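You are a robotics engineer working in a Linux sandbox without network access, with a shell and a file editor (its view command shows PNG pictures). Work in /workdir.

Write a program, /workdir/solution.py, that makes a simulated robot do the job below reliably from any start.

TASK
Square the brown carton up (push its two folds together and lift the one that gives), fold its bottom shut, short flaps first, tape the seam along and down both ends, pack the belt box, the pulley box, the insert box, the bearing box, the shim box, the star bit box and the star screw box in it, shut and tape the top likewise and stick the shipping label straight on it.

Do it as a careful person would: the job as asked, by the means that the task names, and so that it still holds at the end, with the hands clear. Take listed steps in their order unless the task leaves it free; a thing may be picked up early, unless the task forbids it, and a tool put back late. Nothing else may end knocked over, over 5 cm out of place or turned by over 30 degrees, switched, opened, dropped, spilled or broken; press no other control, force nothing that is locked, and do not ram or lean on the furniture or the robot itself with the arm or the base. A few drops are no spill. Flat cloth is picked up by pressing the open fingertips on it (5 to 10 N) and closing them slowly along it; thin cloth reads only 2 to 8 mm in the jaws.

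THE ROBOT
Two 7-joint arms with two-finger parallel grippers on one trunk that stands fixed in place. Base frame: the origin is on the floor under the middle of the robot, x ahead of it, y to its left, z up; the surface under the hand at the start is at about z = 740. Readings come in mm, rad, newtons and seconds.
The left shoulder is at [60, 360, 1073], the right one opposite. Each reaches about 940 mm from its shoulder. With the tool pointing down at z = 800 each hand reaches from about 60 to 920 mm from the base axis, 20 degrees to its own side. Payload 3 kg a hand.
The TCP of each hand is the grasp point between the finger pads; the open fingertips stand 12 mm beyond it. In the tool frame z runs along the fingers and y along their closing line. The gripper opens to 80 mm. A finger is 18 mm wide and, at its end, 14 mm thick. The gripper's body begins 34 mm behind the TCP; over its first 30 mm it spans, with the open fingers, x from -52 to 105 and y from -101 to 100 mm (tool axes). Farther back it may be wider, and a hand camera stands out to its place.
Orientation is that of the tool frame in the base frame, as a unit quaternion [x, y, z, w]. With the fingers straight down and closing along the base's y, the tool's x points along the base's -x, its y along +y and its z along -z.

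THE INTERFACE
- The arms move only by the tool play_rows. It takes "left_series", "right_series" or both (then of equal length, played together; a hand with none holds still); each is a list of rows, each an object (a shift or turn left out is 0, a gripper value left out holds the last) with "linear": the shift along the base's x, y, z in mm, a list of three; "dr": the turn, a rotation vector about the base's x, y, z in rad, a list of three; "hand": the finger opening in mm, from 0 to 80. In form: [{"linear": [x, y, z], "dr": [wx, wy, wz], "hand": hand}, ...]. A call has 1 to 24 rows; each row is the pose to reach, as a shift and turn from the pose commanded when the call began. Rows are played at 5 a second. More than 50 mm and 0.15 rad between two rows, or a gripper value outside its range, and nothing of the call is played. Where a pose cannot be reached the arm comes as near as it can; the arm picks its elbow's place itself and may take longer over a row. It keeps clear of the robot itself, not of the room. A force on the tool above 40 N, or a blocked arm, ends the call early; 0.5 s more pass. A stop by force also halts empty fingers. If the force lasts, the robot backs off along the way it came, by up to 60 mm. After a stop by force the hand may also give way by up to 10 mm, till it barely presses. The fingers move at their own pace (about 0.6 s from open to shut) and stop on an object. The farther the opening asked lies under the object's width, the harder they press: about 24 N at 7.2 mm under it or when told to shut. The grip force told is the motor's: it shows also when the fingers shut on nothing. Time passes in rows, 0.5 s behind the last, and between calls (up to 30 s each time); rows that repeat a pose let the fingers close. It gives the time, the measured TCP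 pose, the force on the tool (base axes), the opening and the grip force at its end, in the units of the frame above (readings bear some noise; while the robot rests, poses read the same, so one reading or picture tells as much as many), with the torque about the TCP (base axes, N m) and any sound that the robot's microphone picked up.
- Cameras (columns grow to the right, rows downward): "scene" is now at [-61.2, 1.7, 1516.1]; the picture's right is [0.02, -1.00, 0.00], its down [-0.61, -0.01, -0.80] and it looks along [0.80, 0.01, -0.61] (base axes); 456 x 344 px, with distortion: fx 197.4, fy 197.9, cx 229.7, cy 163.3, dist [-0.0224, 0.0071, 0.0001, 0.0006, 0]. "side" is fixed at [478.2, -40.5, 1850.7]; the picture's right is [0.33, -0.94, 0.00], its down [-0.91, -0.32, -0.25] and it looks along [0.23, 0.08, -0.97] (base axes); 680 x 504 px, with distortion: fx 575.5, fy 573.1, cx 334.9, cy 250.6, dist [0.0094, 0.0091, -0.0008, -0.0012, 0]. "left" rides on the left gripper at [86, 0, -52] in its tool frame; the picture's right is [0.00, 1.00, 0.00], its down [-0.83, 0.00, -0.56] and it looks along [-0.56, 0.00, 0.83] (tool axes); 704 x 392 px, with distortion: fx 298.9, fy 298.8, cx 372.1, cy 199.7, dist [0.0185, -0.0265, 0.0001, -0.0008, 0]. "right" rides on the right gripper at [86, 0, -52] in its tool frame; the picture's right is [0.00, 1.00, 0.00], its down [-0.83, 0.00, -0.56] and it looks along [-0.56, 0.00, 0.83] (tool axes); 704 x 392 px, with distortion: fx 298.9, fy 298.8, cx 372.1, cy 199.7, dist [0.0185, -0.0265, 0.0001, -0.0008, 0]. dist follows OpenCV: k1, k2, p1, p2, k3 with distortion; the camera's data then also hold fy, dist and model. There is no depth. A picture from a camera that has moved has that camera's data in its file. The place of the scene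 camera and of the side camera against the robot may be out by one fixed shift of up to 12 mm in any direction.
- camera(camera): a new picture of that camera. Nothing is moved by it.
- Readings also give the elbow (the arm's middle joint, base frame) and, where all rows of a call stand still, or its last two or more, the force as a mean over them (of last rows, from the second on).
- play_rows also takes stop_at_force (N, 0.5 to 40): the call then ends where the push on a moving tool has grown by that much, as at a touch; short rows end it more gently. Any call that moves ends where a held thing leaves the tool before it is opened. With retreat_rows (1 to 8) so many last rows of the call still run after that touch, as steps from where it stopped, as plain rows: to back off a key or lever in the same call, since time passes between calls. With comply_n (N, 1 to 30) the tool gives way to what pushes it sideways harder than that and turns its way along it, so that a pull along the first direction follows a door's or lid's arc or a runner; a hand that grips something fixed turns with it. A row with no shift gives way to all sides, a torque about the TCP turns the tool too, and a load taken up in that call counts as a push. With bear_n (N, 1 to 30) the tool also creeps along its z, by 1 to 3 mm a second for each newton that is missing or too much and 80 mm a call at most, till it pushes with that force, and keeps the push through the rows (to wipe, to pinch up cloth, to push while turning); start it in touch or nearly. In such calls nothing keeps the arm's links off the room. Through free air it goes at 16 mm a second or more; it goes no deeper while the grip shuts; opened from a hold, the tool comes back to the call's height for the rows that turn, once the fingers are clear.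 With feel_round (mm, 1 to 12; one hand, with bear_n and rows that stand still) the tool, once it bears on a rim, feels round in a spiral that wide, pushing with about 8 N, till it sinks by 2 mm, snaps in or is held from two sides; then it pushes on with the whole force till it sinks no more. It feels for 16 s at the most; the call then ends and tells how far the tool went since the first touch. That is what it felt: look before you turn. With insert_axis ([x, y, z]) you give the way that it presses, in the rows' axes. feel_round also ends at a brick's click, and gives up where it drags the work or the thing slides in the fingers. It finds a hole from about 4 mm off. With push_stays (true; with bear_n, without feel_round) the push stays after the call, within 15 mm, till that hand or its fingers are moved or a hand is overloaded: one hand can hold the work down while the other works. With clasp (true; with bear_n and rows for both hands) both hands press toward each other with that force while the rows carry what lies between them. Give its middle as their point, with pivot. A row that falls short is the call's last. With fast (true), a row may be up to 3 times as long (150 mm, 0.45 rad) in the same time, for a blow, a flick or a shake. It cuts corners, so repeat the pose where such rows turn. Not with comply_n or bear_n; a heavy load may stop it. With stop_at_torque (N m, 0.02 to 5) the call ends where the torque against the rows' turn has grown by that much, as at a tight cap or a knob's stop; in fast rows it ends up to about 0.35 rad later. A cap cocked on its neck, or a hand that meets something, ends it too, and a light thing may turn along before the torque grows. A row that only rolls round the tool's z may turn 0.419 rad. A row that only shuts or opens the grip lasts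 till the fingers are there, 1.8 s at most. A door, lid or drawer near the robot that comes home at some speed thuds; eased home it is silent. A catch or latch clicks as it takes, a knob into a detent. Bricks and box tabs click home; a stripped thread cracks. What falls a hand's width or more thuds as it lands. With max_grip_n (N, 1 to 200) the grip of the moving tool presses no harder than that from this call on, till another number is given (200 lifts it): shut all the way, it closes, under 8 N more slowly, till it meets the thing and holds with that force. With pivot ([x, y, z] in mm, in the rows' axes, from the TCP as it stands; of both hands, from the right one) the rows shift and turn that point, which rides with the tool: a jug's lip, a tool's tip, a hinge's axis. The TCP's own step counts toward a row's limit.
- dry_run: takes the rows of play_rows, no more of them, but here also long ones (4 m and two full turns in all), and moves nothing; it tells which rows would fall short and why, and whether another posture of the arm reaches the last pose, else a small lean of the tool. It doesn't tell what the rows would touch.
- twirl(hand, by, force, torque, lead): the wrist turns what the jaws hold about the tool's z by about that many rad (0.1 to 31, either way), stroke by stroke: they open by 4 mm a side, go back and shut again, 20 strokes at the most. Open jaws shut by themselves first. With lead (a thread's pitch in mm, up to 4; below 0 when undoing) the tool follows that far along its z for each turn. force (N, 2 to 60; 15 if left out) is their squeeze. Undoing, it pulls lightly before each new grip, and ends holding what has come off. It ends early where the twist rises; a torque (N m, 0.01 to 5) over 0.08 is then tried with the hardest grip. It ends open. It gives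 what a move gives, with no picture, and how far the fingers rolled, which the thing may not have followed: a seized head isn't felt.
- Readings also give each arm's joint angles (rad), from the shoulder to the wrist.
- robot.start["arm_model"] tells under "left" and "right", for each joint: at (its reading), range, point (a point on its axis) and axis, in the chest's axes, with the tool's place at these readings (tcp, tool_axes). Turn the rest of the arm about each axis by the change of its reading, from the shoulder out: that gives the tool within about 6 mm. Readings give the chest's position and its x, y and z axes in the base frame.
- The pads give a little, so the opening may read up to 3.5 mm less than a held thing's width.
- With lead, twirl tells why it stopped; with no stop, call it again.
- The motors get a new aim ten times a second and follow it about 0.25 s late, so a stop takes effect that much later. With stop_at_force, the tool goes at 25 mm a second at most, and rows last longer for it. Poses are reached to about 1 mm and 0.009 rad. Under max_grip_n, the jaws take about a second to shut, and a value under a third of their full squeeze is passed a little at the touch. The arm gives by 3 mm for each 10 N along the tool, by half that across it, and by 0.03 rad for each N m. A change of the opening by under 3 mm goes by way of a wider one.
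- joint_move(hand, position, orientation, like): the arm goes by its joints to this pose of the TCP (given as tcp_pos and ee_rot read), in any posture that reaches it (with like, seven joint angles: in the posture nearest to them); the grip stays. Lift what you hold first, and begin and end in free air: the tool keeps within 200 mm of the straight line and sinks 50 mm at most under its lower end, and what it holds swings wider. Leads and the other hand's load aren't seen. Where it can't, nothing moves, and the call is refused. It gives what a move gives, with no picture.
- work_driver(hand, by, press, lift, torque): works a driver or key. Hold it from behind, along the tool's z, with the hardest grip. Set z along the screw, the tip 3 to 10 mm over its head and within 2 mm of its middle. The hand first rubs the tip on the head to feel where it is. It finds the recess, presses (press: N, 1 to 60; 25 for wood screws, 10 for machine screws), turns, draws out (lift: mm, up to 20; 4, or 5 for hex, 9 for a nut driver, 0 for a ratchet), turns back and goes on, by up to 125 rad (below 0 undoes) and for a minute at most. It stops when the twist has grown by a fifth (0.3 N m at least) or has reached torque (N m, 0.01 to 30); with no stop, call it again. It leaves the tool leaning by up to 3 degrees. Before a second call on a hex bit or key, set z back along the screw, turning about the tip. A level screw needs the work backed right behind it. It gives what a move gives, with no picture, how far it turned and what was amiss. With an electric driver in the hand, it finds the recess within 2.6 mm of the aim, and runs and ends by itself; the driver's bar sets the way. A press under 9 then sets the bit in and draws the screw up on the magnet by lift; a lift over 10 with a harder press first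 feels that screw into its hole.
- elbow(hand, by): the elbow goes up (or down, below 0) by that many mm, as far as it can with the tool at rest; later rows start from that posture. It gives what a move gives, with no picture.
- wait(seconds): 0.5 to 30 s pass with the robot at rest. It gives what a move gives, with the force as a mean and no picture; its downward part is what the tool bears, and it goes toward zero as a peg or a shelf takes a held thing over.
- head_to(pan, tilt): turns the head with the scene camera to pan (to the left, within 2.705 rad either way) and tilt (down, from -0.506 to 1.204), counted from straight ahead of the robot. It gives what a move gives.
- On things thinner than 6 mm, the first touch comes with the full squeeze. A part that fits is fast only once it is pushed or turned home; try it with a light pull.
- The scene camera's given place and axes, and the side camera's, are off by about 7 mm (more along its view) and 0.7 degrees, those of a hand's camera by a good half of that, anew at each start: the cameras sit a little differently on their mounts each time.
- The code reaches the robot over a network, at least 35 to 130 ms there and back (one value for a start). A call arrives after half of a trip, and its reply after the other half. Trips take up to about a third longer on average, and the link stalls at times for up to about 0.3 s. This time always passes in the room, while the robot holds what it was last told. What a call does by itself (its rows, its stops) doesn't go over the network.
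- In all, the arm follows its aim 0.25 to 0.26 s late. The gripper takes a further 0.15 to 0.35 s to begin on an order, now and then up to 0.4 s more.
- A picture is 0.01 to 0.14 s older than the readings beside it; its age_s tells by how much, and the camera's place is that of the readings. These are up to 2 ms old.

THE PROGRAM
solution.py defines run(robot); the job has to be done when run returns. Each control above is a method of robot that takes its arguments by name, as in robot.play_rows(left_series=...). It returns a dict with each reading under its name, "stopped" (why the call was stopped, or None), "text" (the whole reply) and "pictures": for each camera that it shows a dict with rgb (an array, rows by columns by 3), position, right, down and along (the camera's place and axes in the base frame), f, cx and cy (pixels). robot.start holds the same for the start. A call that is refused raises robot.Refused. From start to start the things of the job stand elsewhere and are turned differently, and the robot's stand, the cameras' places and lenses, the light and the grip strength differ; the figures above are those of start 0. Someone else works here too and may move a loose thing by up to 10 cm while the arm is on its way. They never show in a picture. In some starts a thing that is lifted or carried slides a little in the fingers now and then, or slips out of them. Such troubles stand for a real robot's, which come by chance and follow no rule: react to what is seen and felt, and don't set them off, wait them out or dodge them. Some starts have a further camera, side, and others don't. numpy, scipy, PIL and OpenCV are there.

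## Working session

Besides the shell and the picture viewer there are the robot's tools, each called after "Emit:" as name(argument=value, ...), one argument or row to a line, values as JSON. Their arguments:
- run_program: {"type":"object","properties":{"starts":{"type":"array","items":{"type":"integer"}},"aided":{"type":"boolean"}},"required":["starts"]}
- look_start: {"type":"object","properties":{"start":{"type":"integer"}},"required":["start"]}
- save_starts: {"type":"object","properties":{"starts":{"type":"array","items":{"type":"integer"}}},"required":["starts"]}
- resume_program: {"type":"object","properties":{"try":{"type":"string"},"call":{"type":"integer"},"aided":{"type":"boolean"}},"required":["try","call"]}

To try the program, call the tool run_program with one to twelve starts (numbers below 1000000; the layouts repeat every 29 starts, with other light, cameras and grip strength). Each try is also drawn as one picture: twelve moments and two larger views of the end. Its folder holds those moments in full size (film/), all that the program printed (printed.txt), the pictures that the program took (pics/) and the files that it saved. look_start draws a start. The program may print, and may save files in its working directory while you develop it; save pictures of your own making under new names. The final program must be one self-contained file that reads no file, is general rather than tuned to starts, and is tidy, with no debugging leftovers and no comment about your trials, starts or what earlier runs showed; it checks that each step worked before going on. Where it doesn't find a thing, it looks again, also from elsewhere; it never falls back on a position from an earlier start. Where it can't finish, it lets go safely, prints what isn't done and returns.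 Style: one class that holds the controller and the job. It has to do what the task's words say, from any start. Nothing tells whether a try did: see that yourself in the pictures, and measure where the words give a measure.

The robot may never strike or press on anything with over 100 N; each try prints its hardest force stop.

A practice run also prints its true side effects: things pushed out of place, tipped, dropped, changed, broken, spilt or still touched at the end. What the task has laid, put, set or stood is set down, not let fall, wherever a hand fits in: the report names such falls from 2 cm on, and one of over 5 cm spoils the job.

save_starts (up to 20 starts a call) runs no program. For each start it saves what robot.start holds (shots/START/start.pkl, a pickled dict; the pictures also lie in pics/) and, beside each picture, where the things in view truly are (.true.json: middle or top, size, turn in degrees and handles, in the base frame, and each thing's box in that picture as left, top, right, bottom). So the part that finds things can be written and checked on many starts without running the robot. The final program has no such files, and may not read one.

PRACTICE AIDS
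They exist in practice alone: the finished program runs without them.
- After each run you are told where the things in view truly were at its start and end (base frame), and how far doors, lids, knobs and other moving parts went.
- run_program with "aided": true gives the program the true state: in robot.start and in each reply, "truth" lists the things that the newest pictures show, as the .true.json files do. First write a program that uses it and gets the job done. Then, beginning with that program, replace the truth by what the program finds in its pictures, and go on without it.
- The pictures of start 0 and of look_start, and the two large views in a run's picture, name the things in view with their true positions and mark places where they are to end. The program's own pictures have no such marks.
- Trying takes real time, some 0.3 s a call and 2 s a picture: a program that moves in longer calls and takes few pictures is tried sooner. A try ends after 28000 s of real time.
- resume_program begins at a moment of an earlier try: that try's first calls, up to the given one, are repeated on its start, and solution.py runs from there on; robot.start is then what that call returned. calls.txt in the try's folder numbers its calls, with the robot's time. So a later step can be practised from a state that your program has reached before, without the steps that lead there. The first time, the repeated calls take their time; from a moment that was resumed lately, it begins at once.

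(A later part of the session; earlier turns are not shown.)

View /workdir/tmp/s23.png

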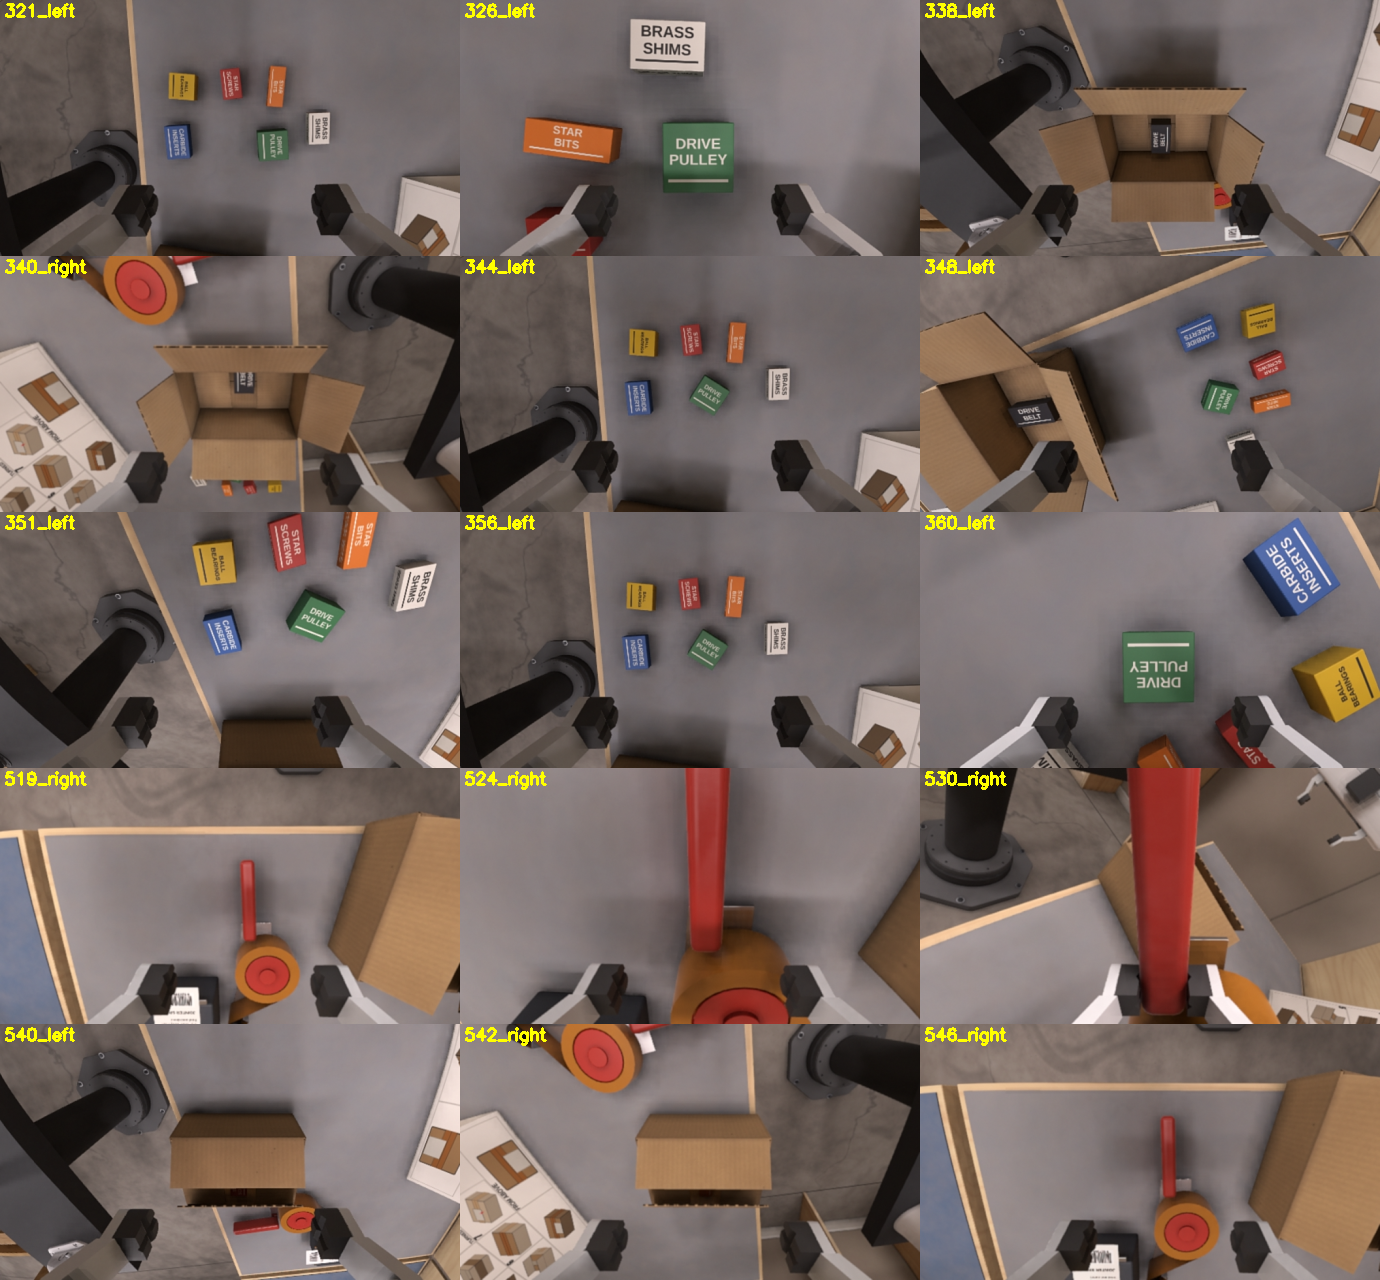

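View /workdir/tmp/s349.png

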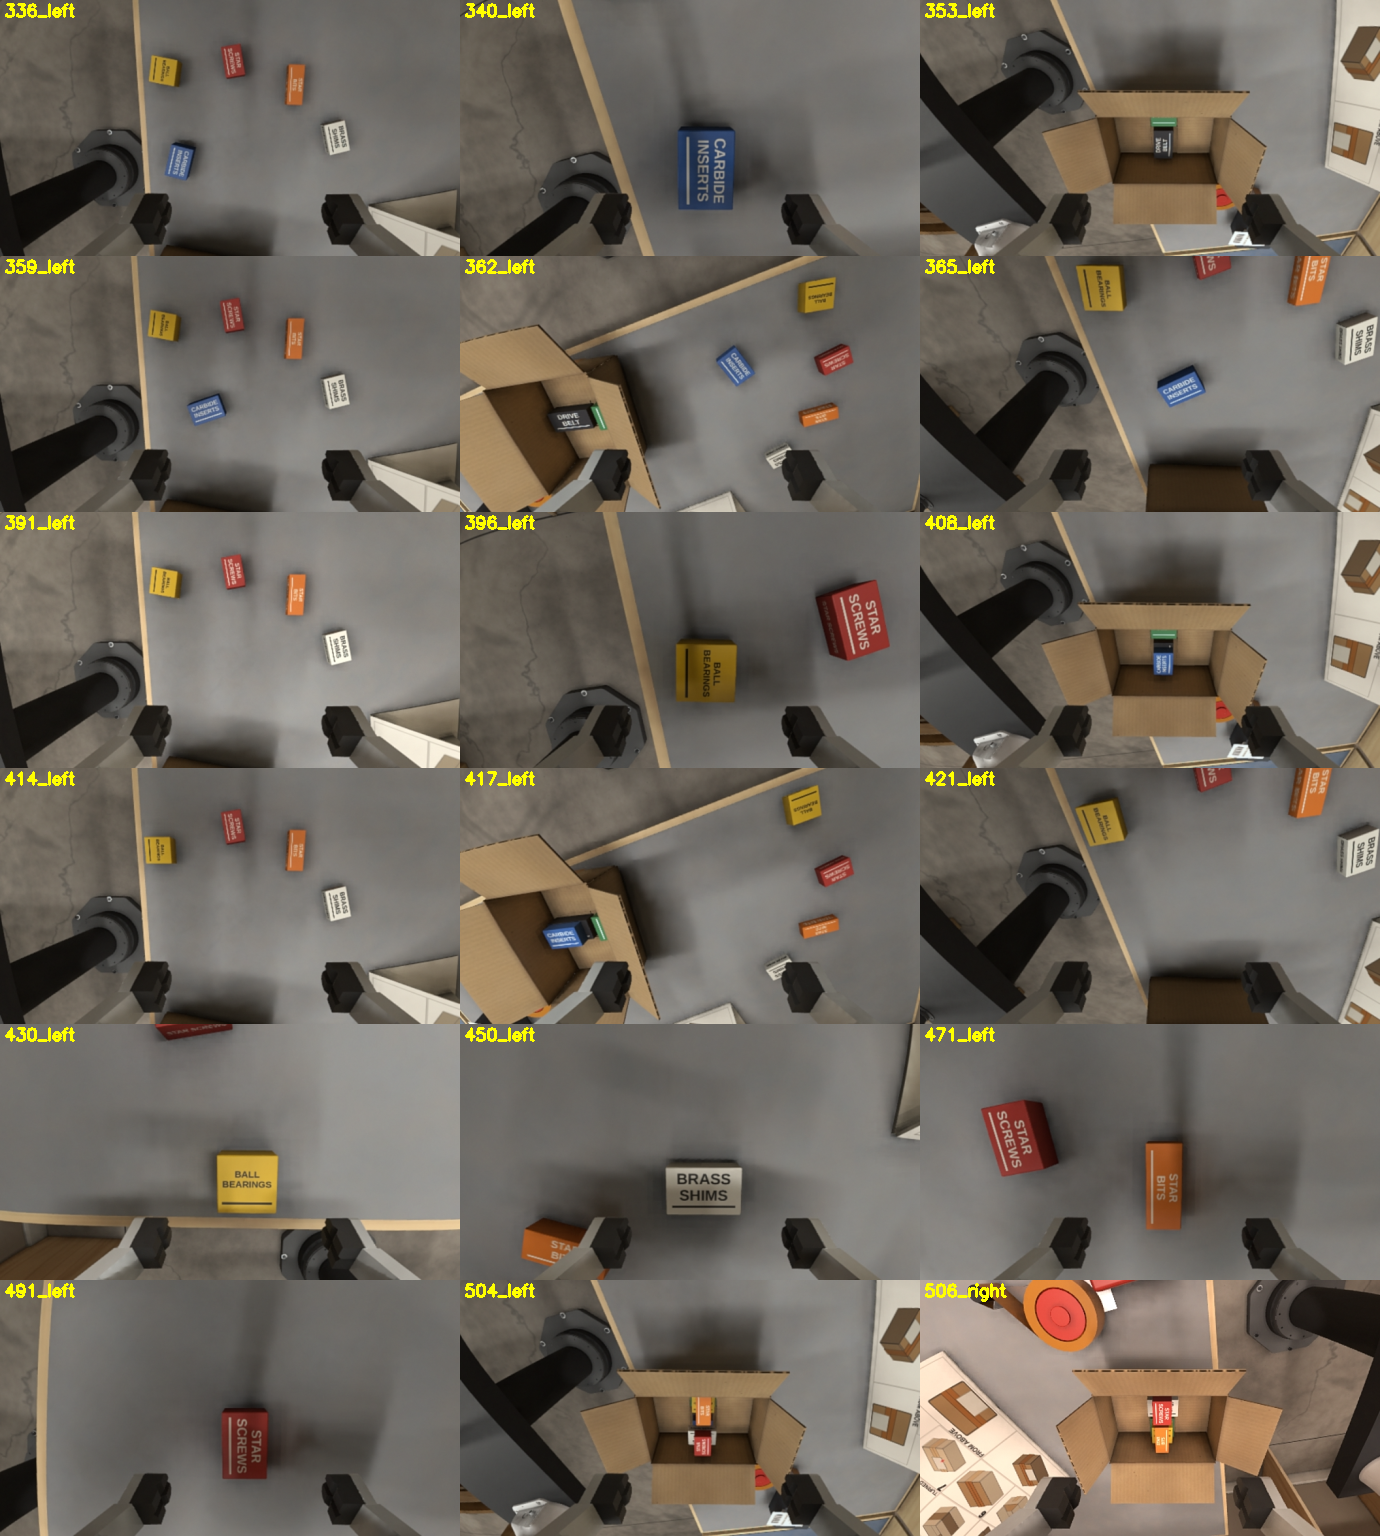

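View /workdir/tmp/s348.png

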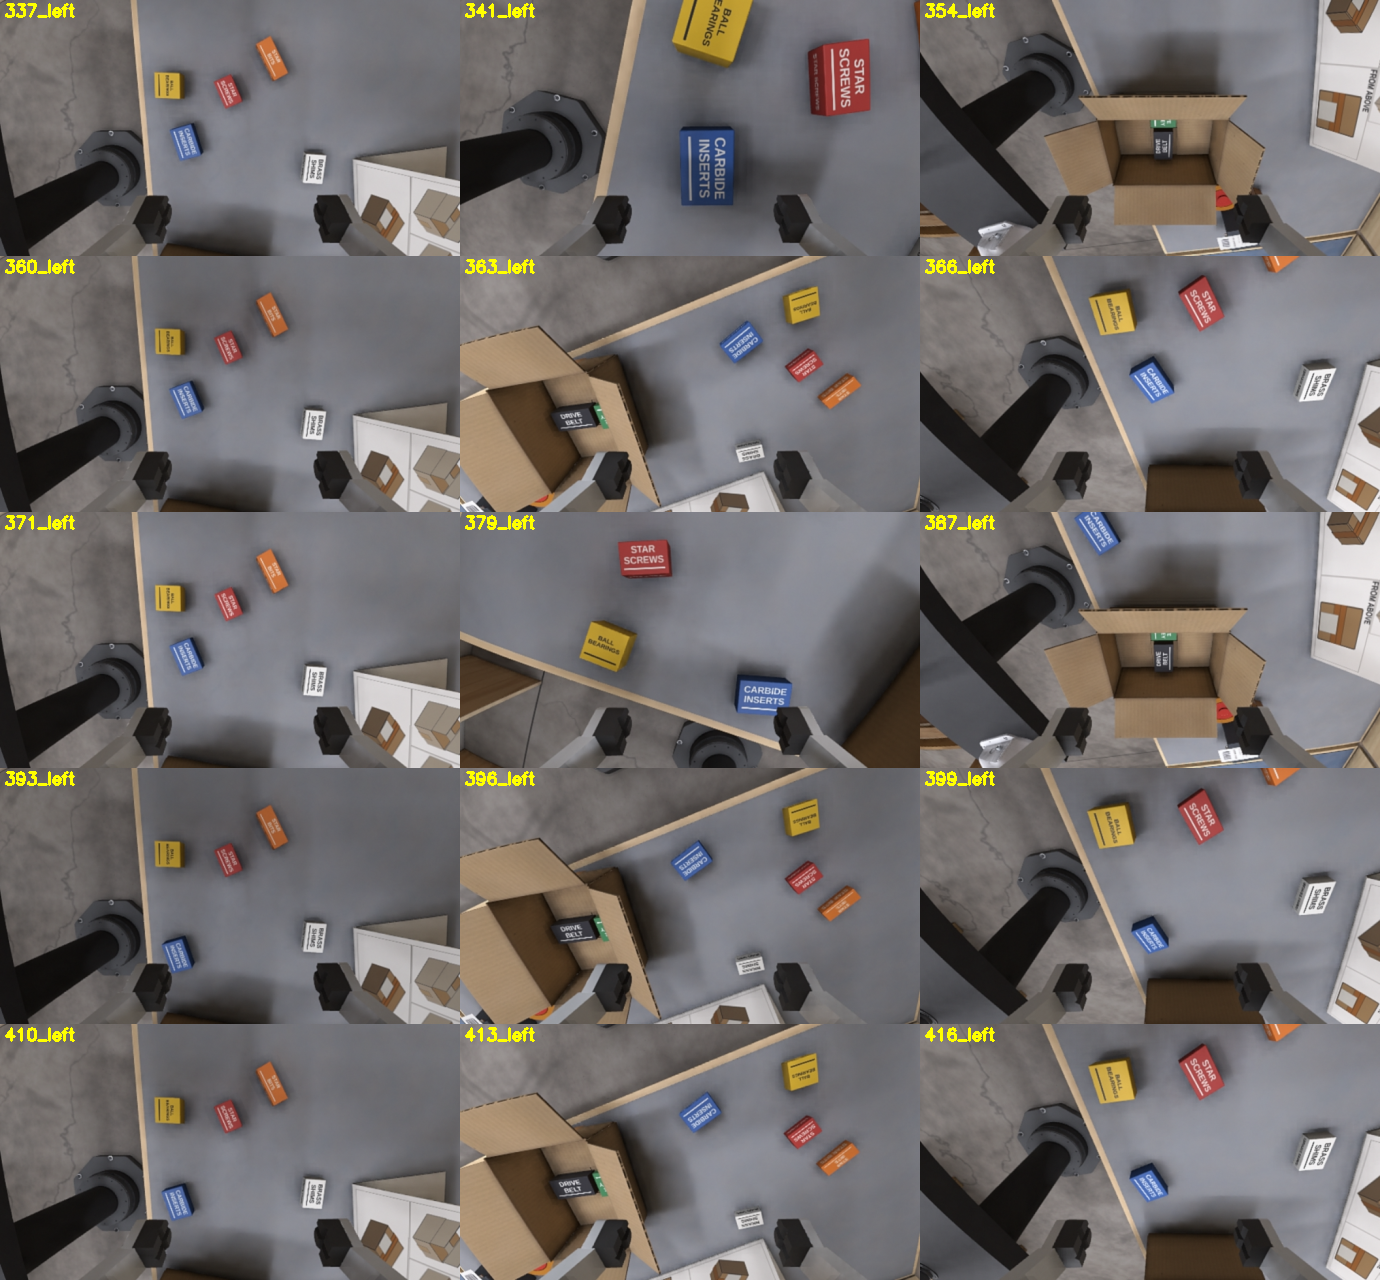

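View /workdir/tmp/s350.png

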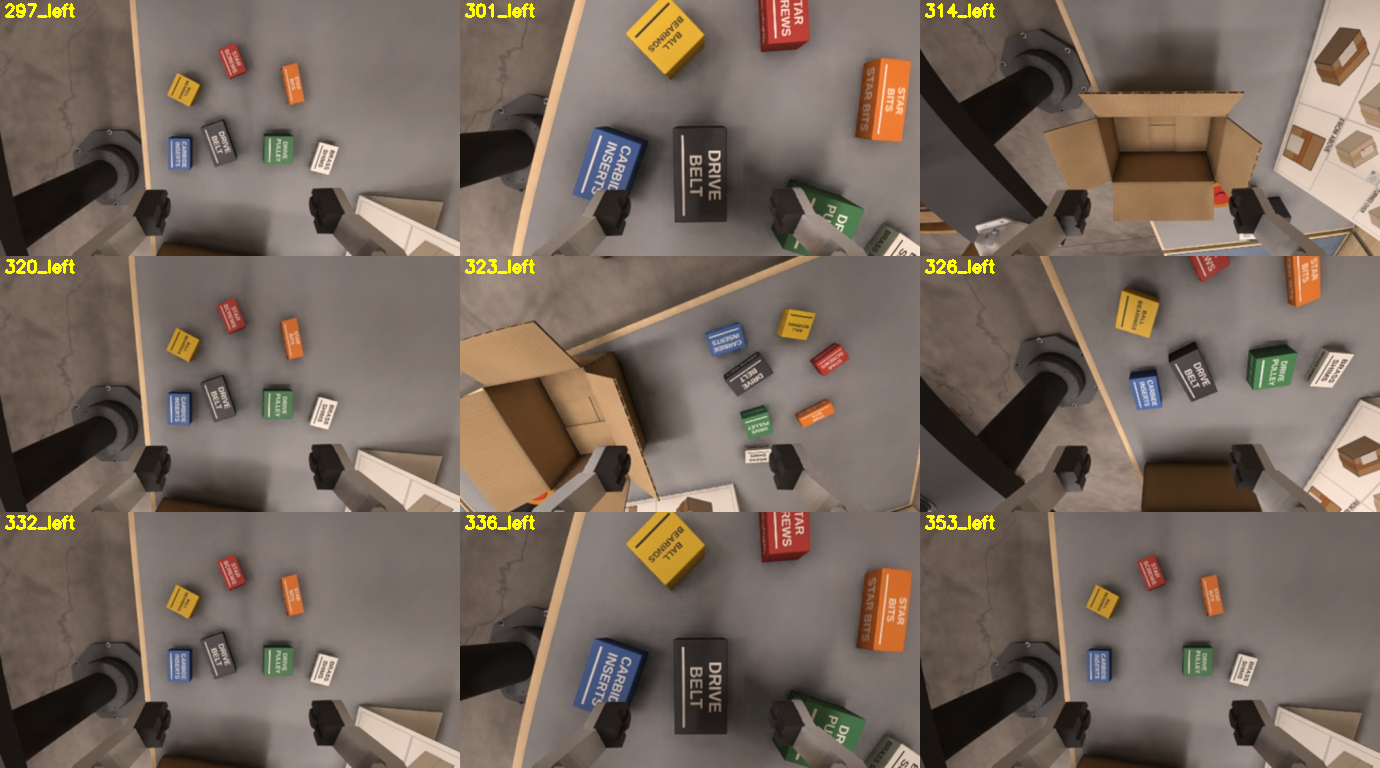

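View /workdir/tmp/s352.png

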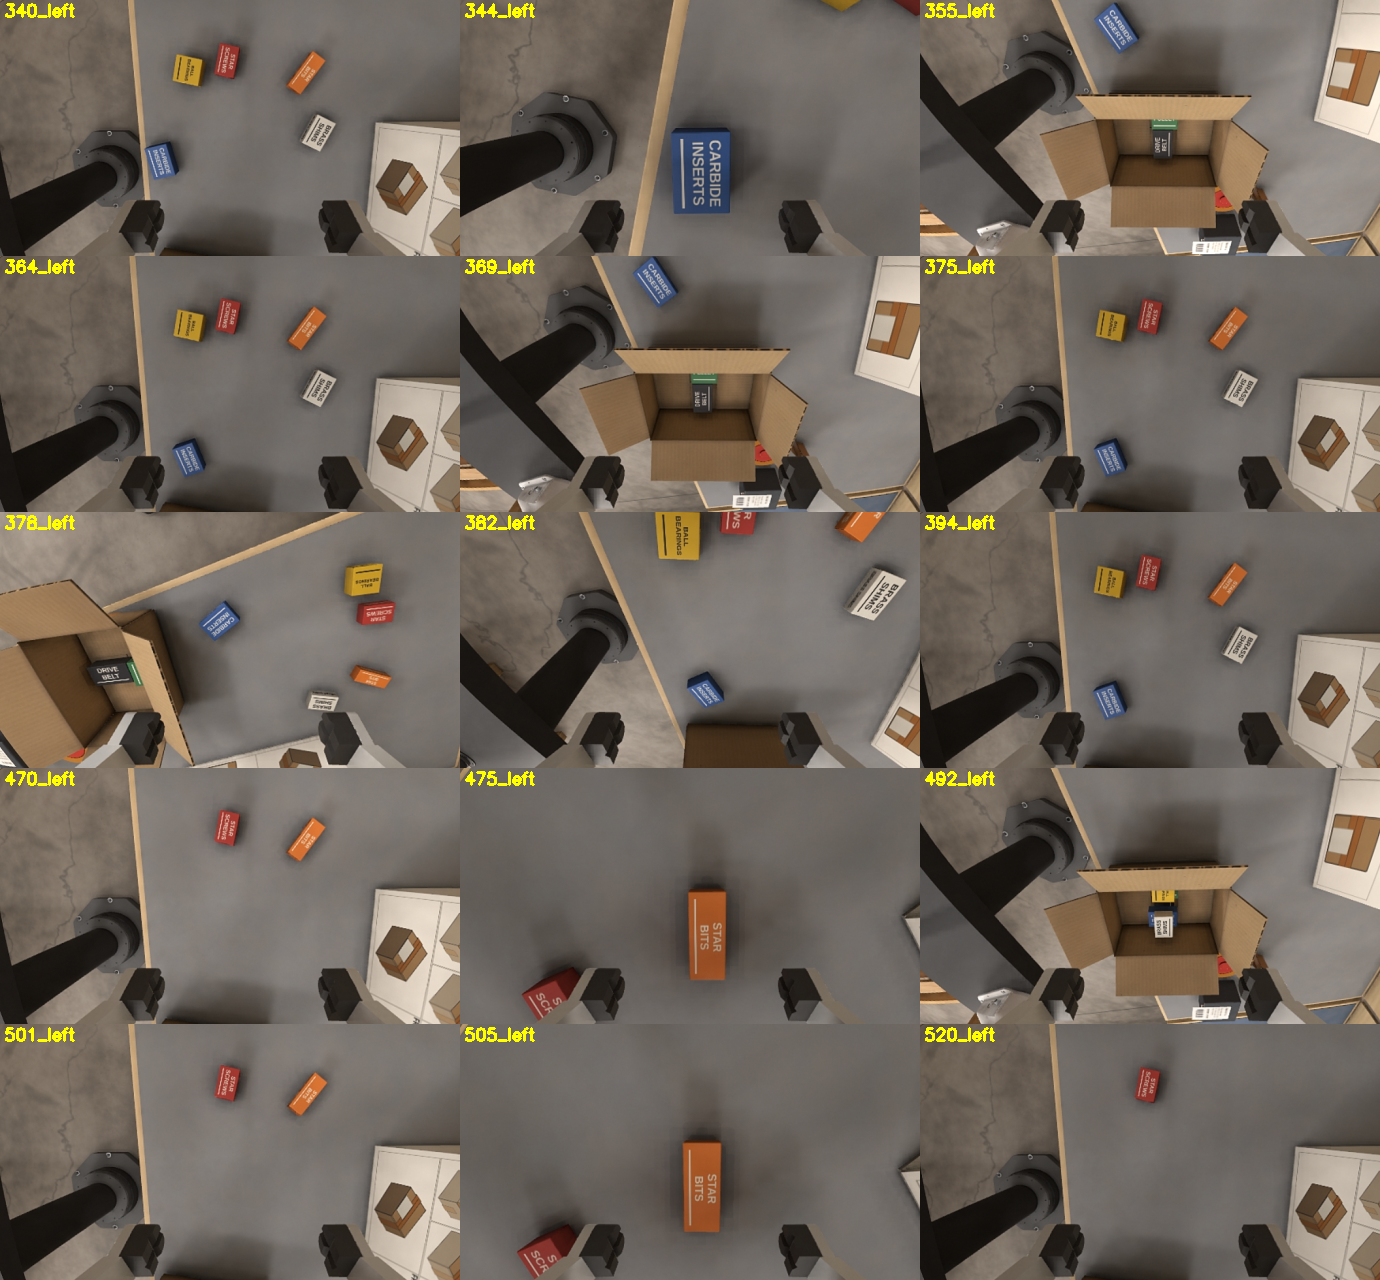

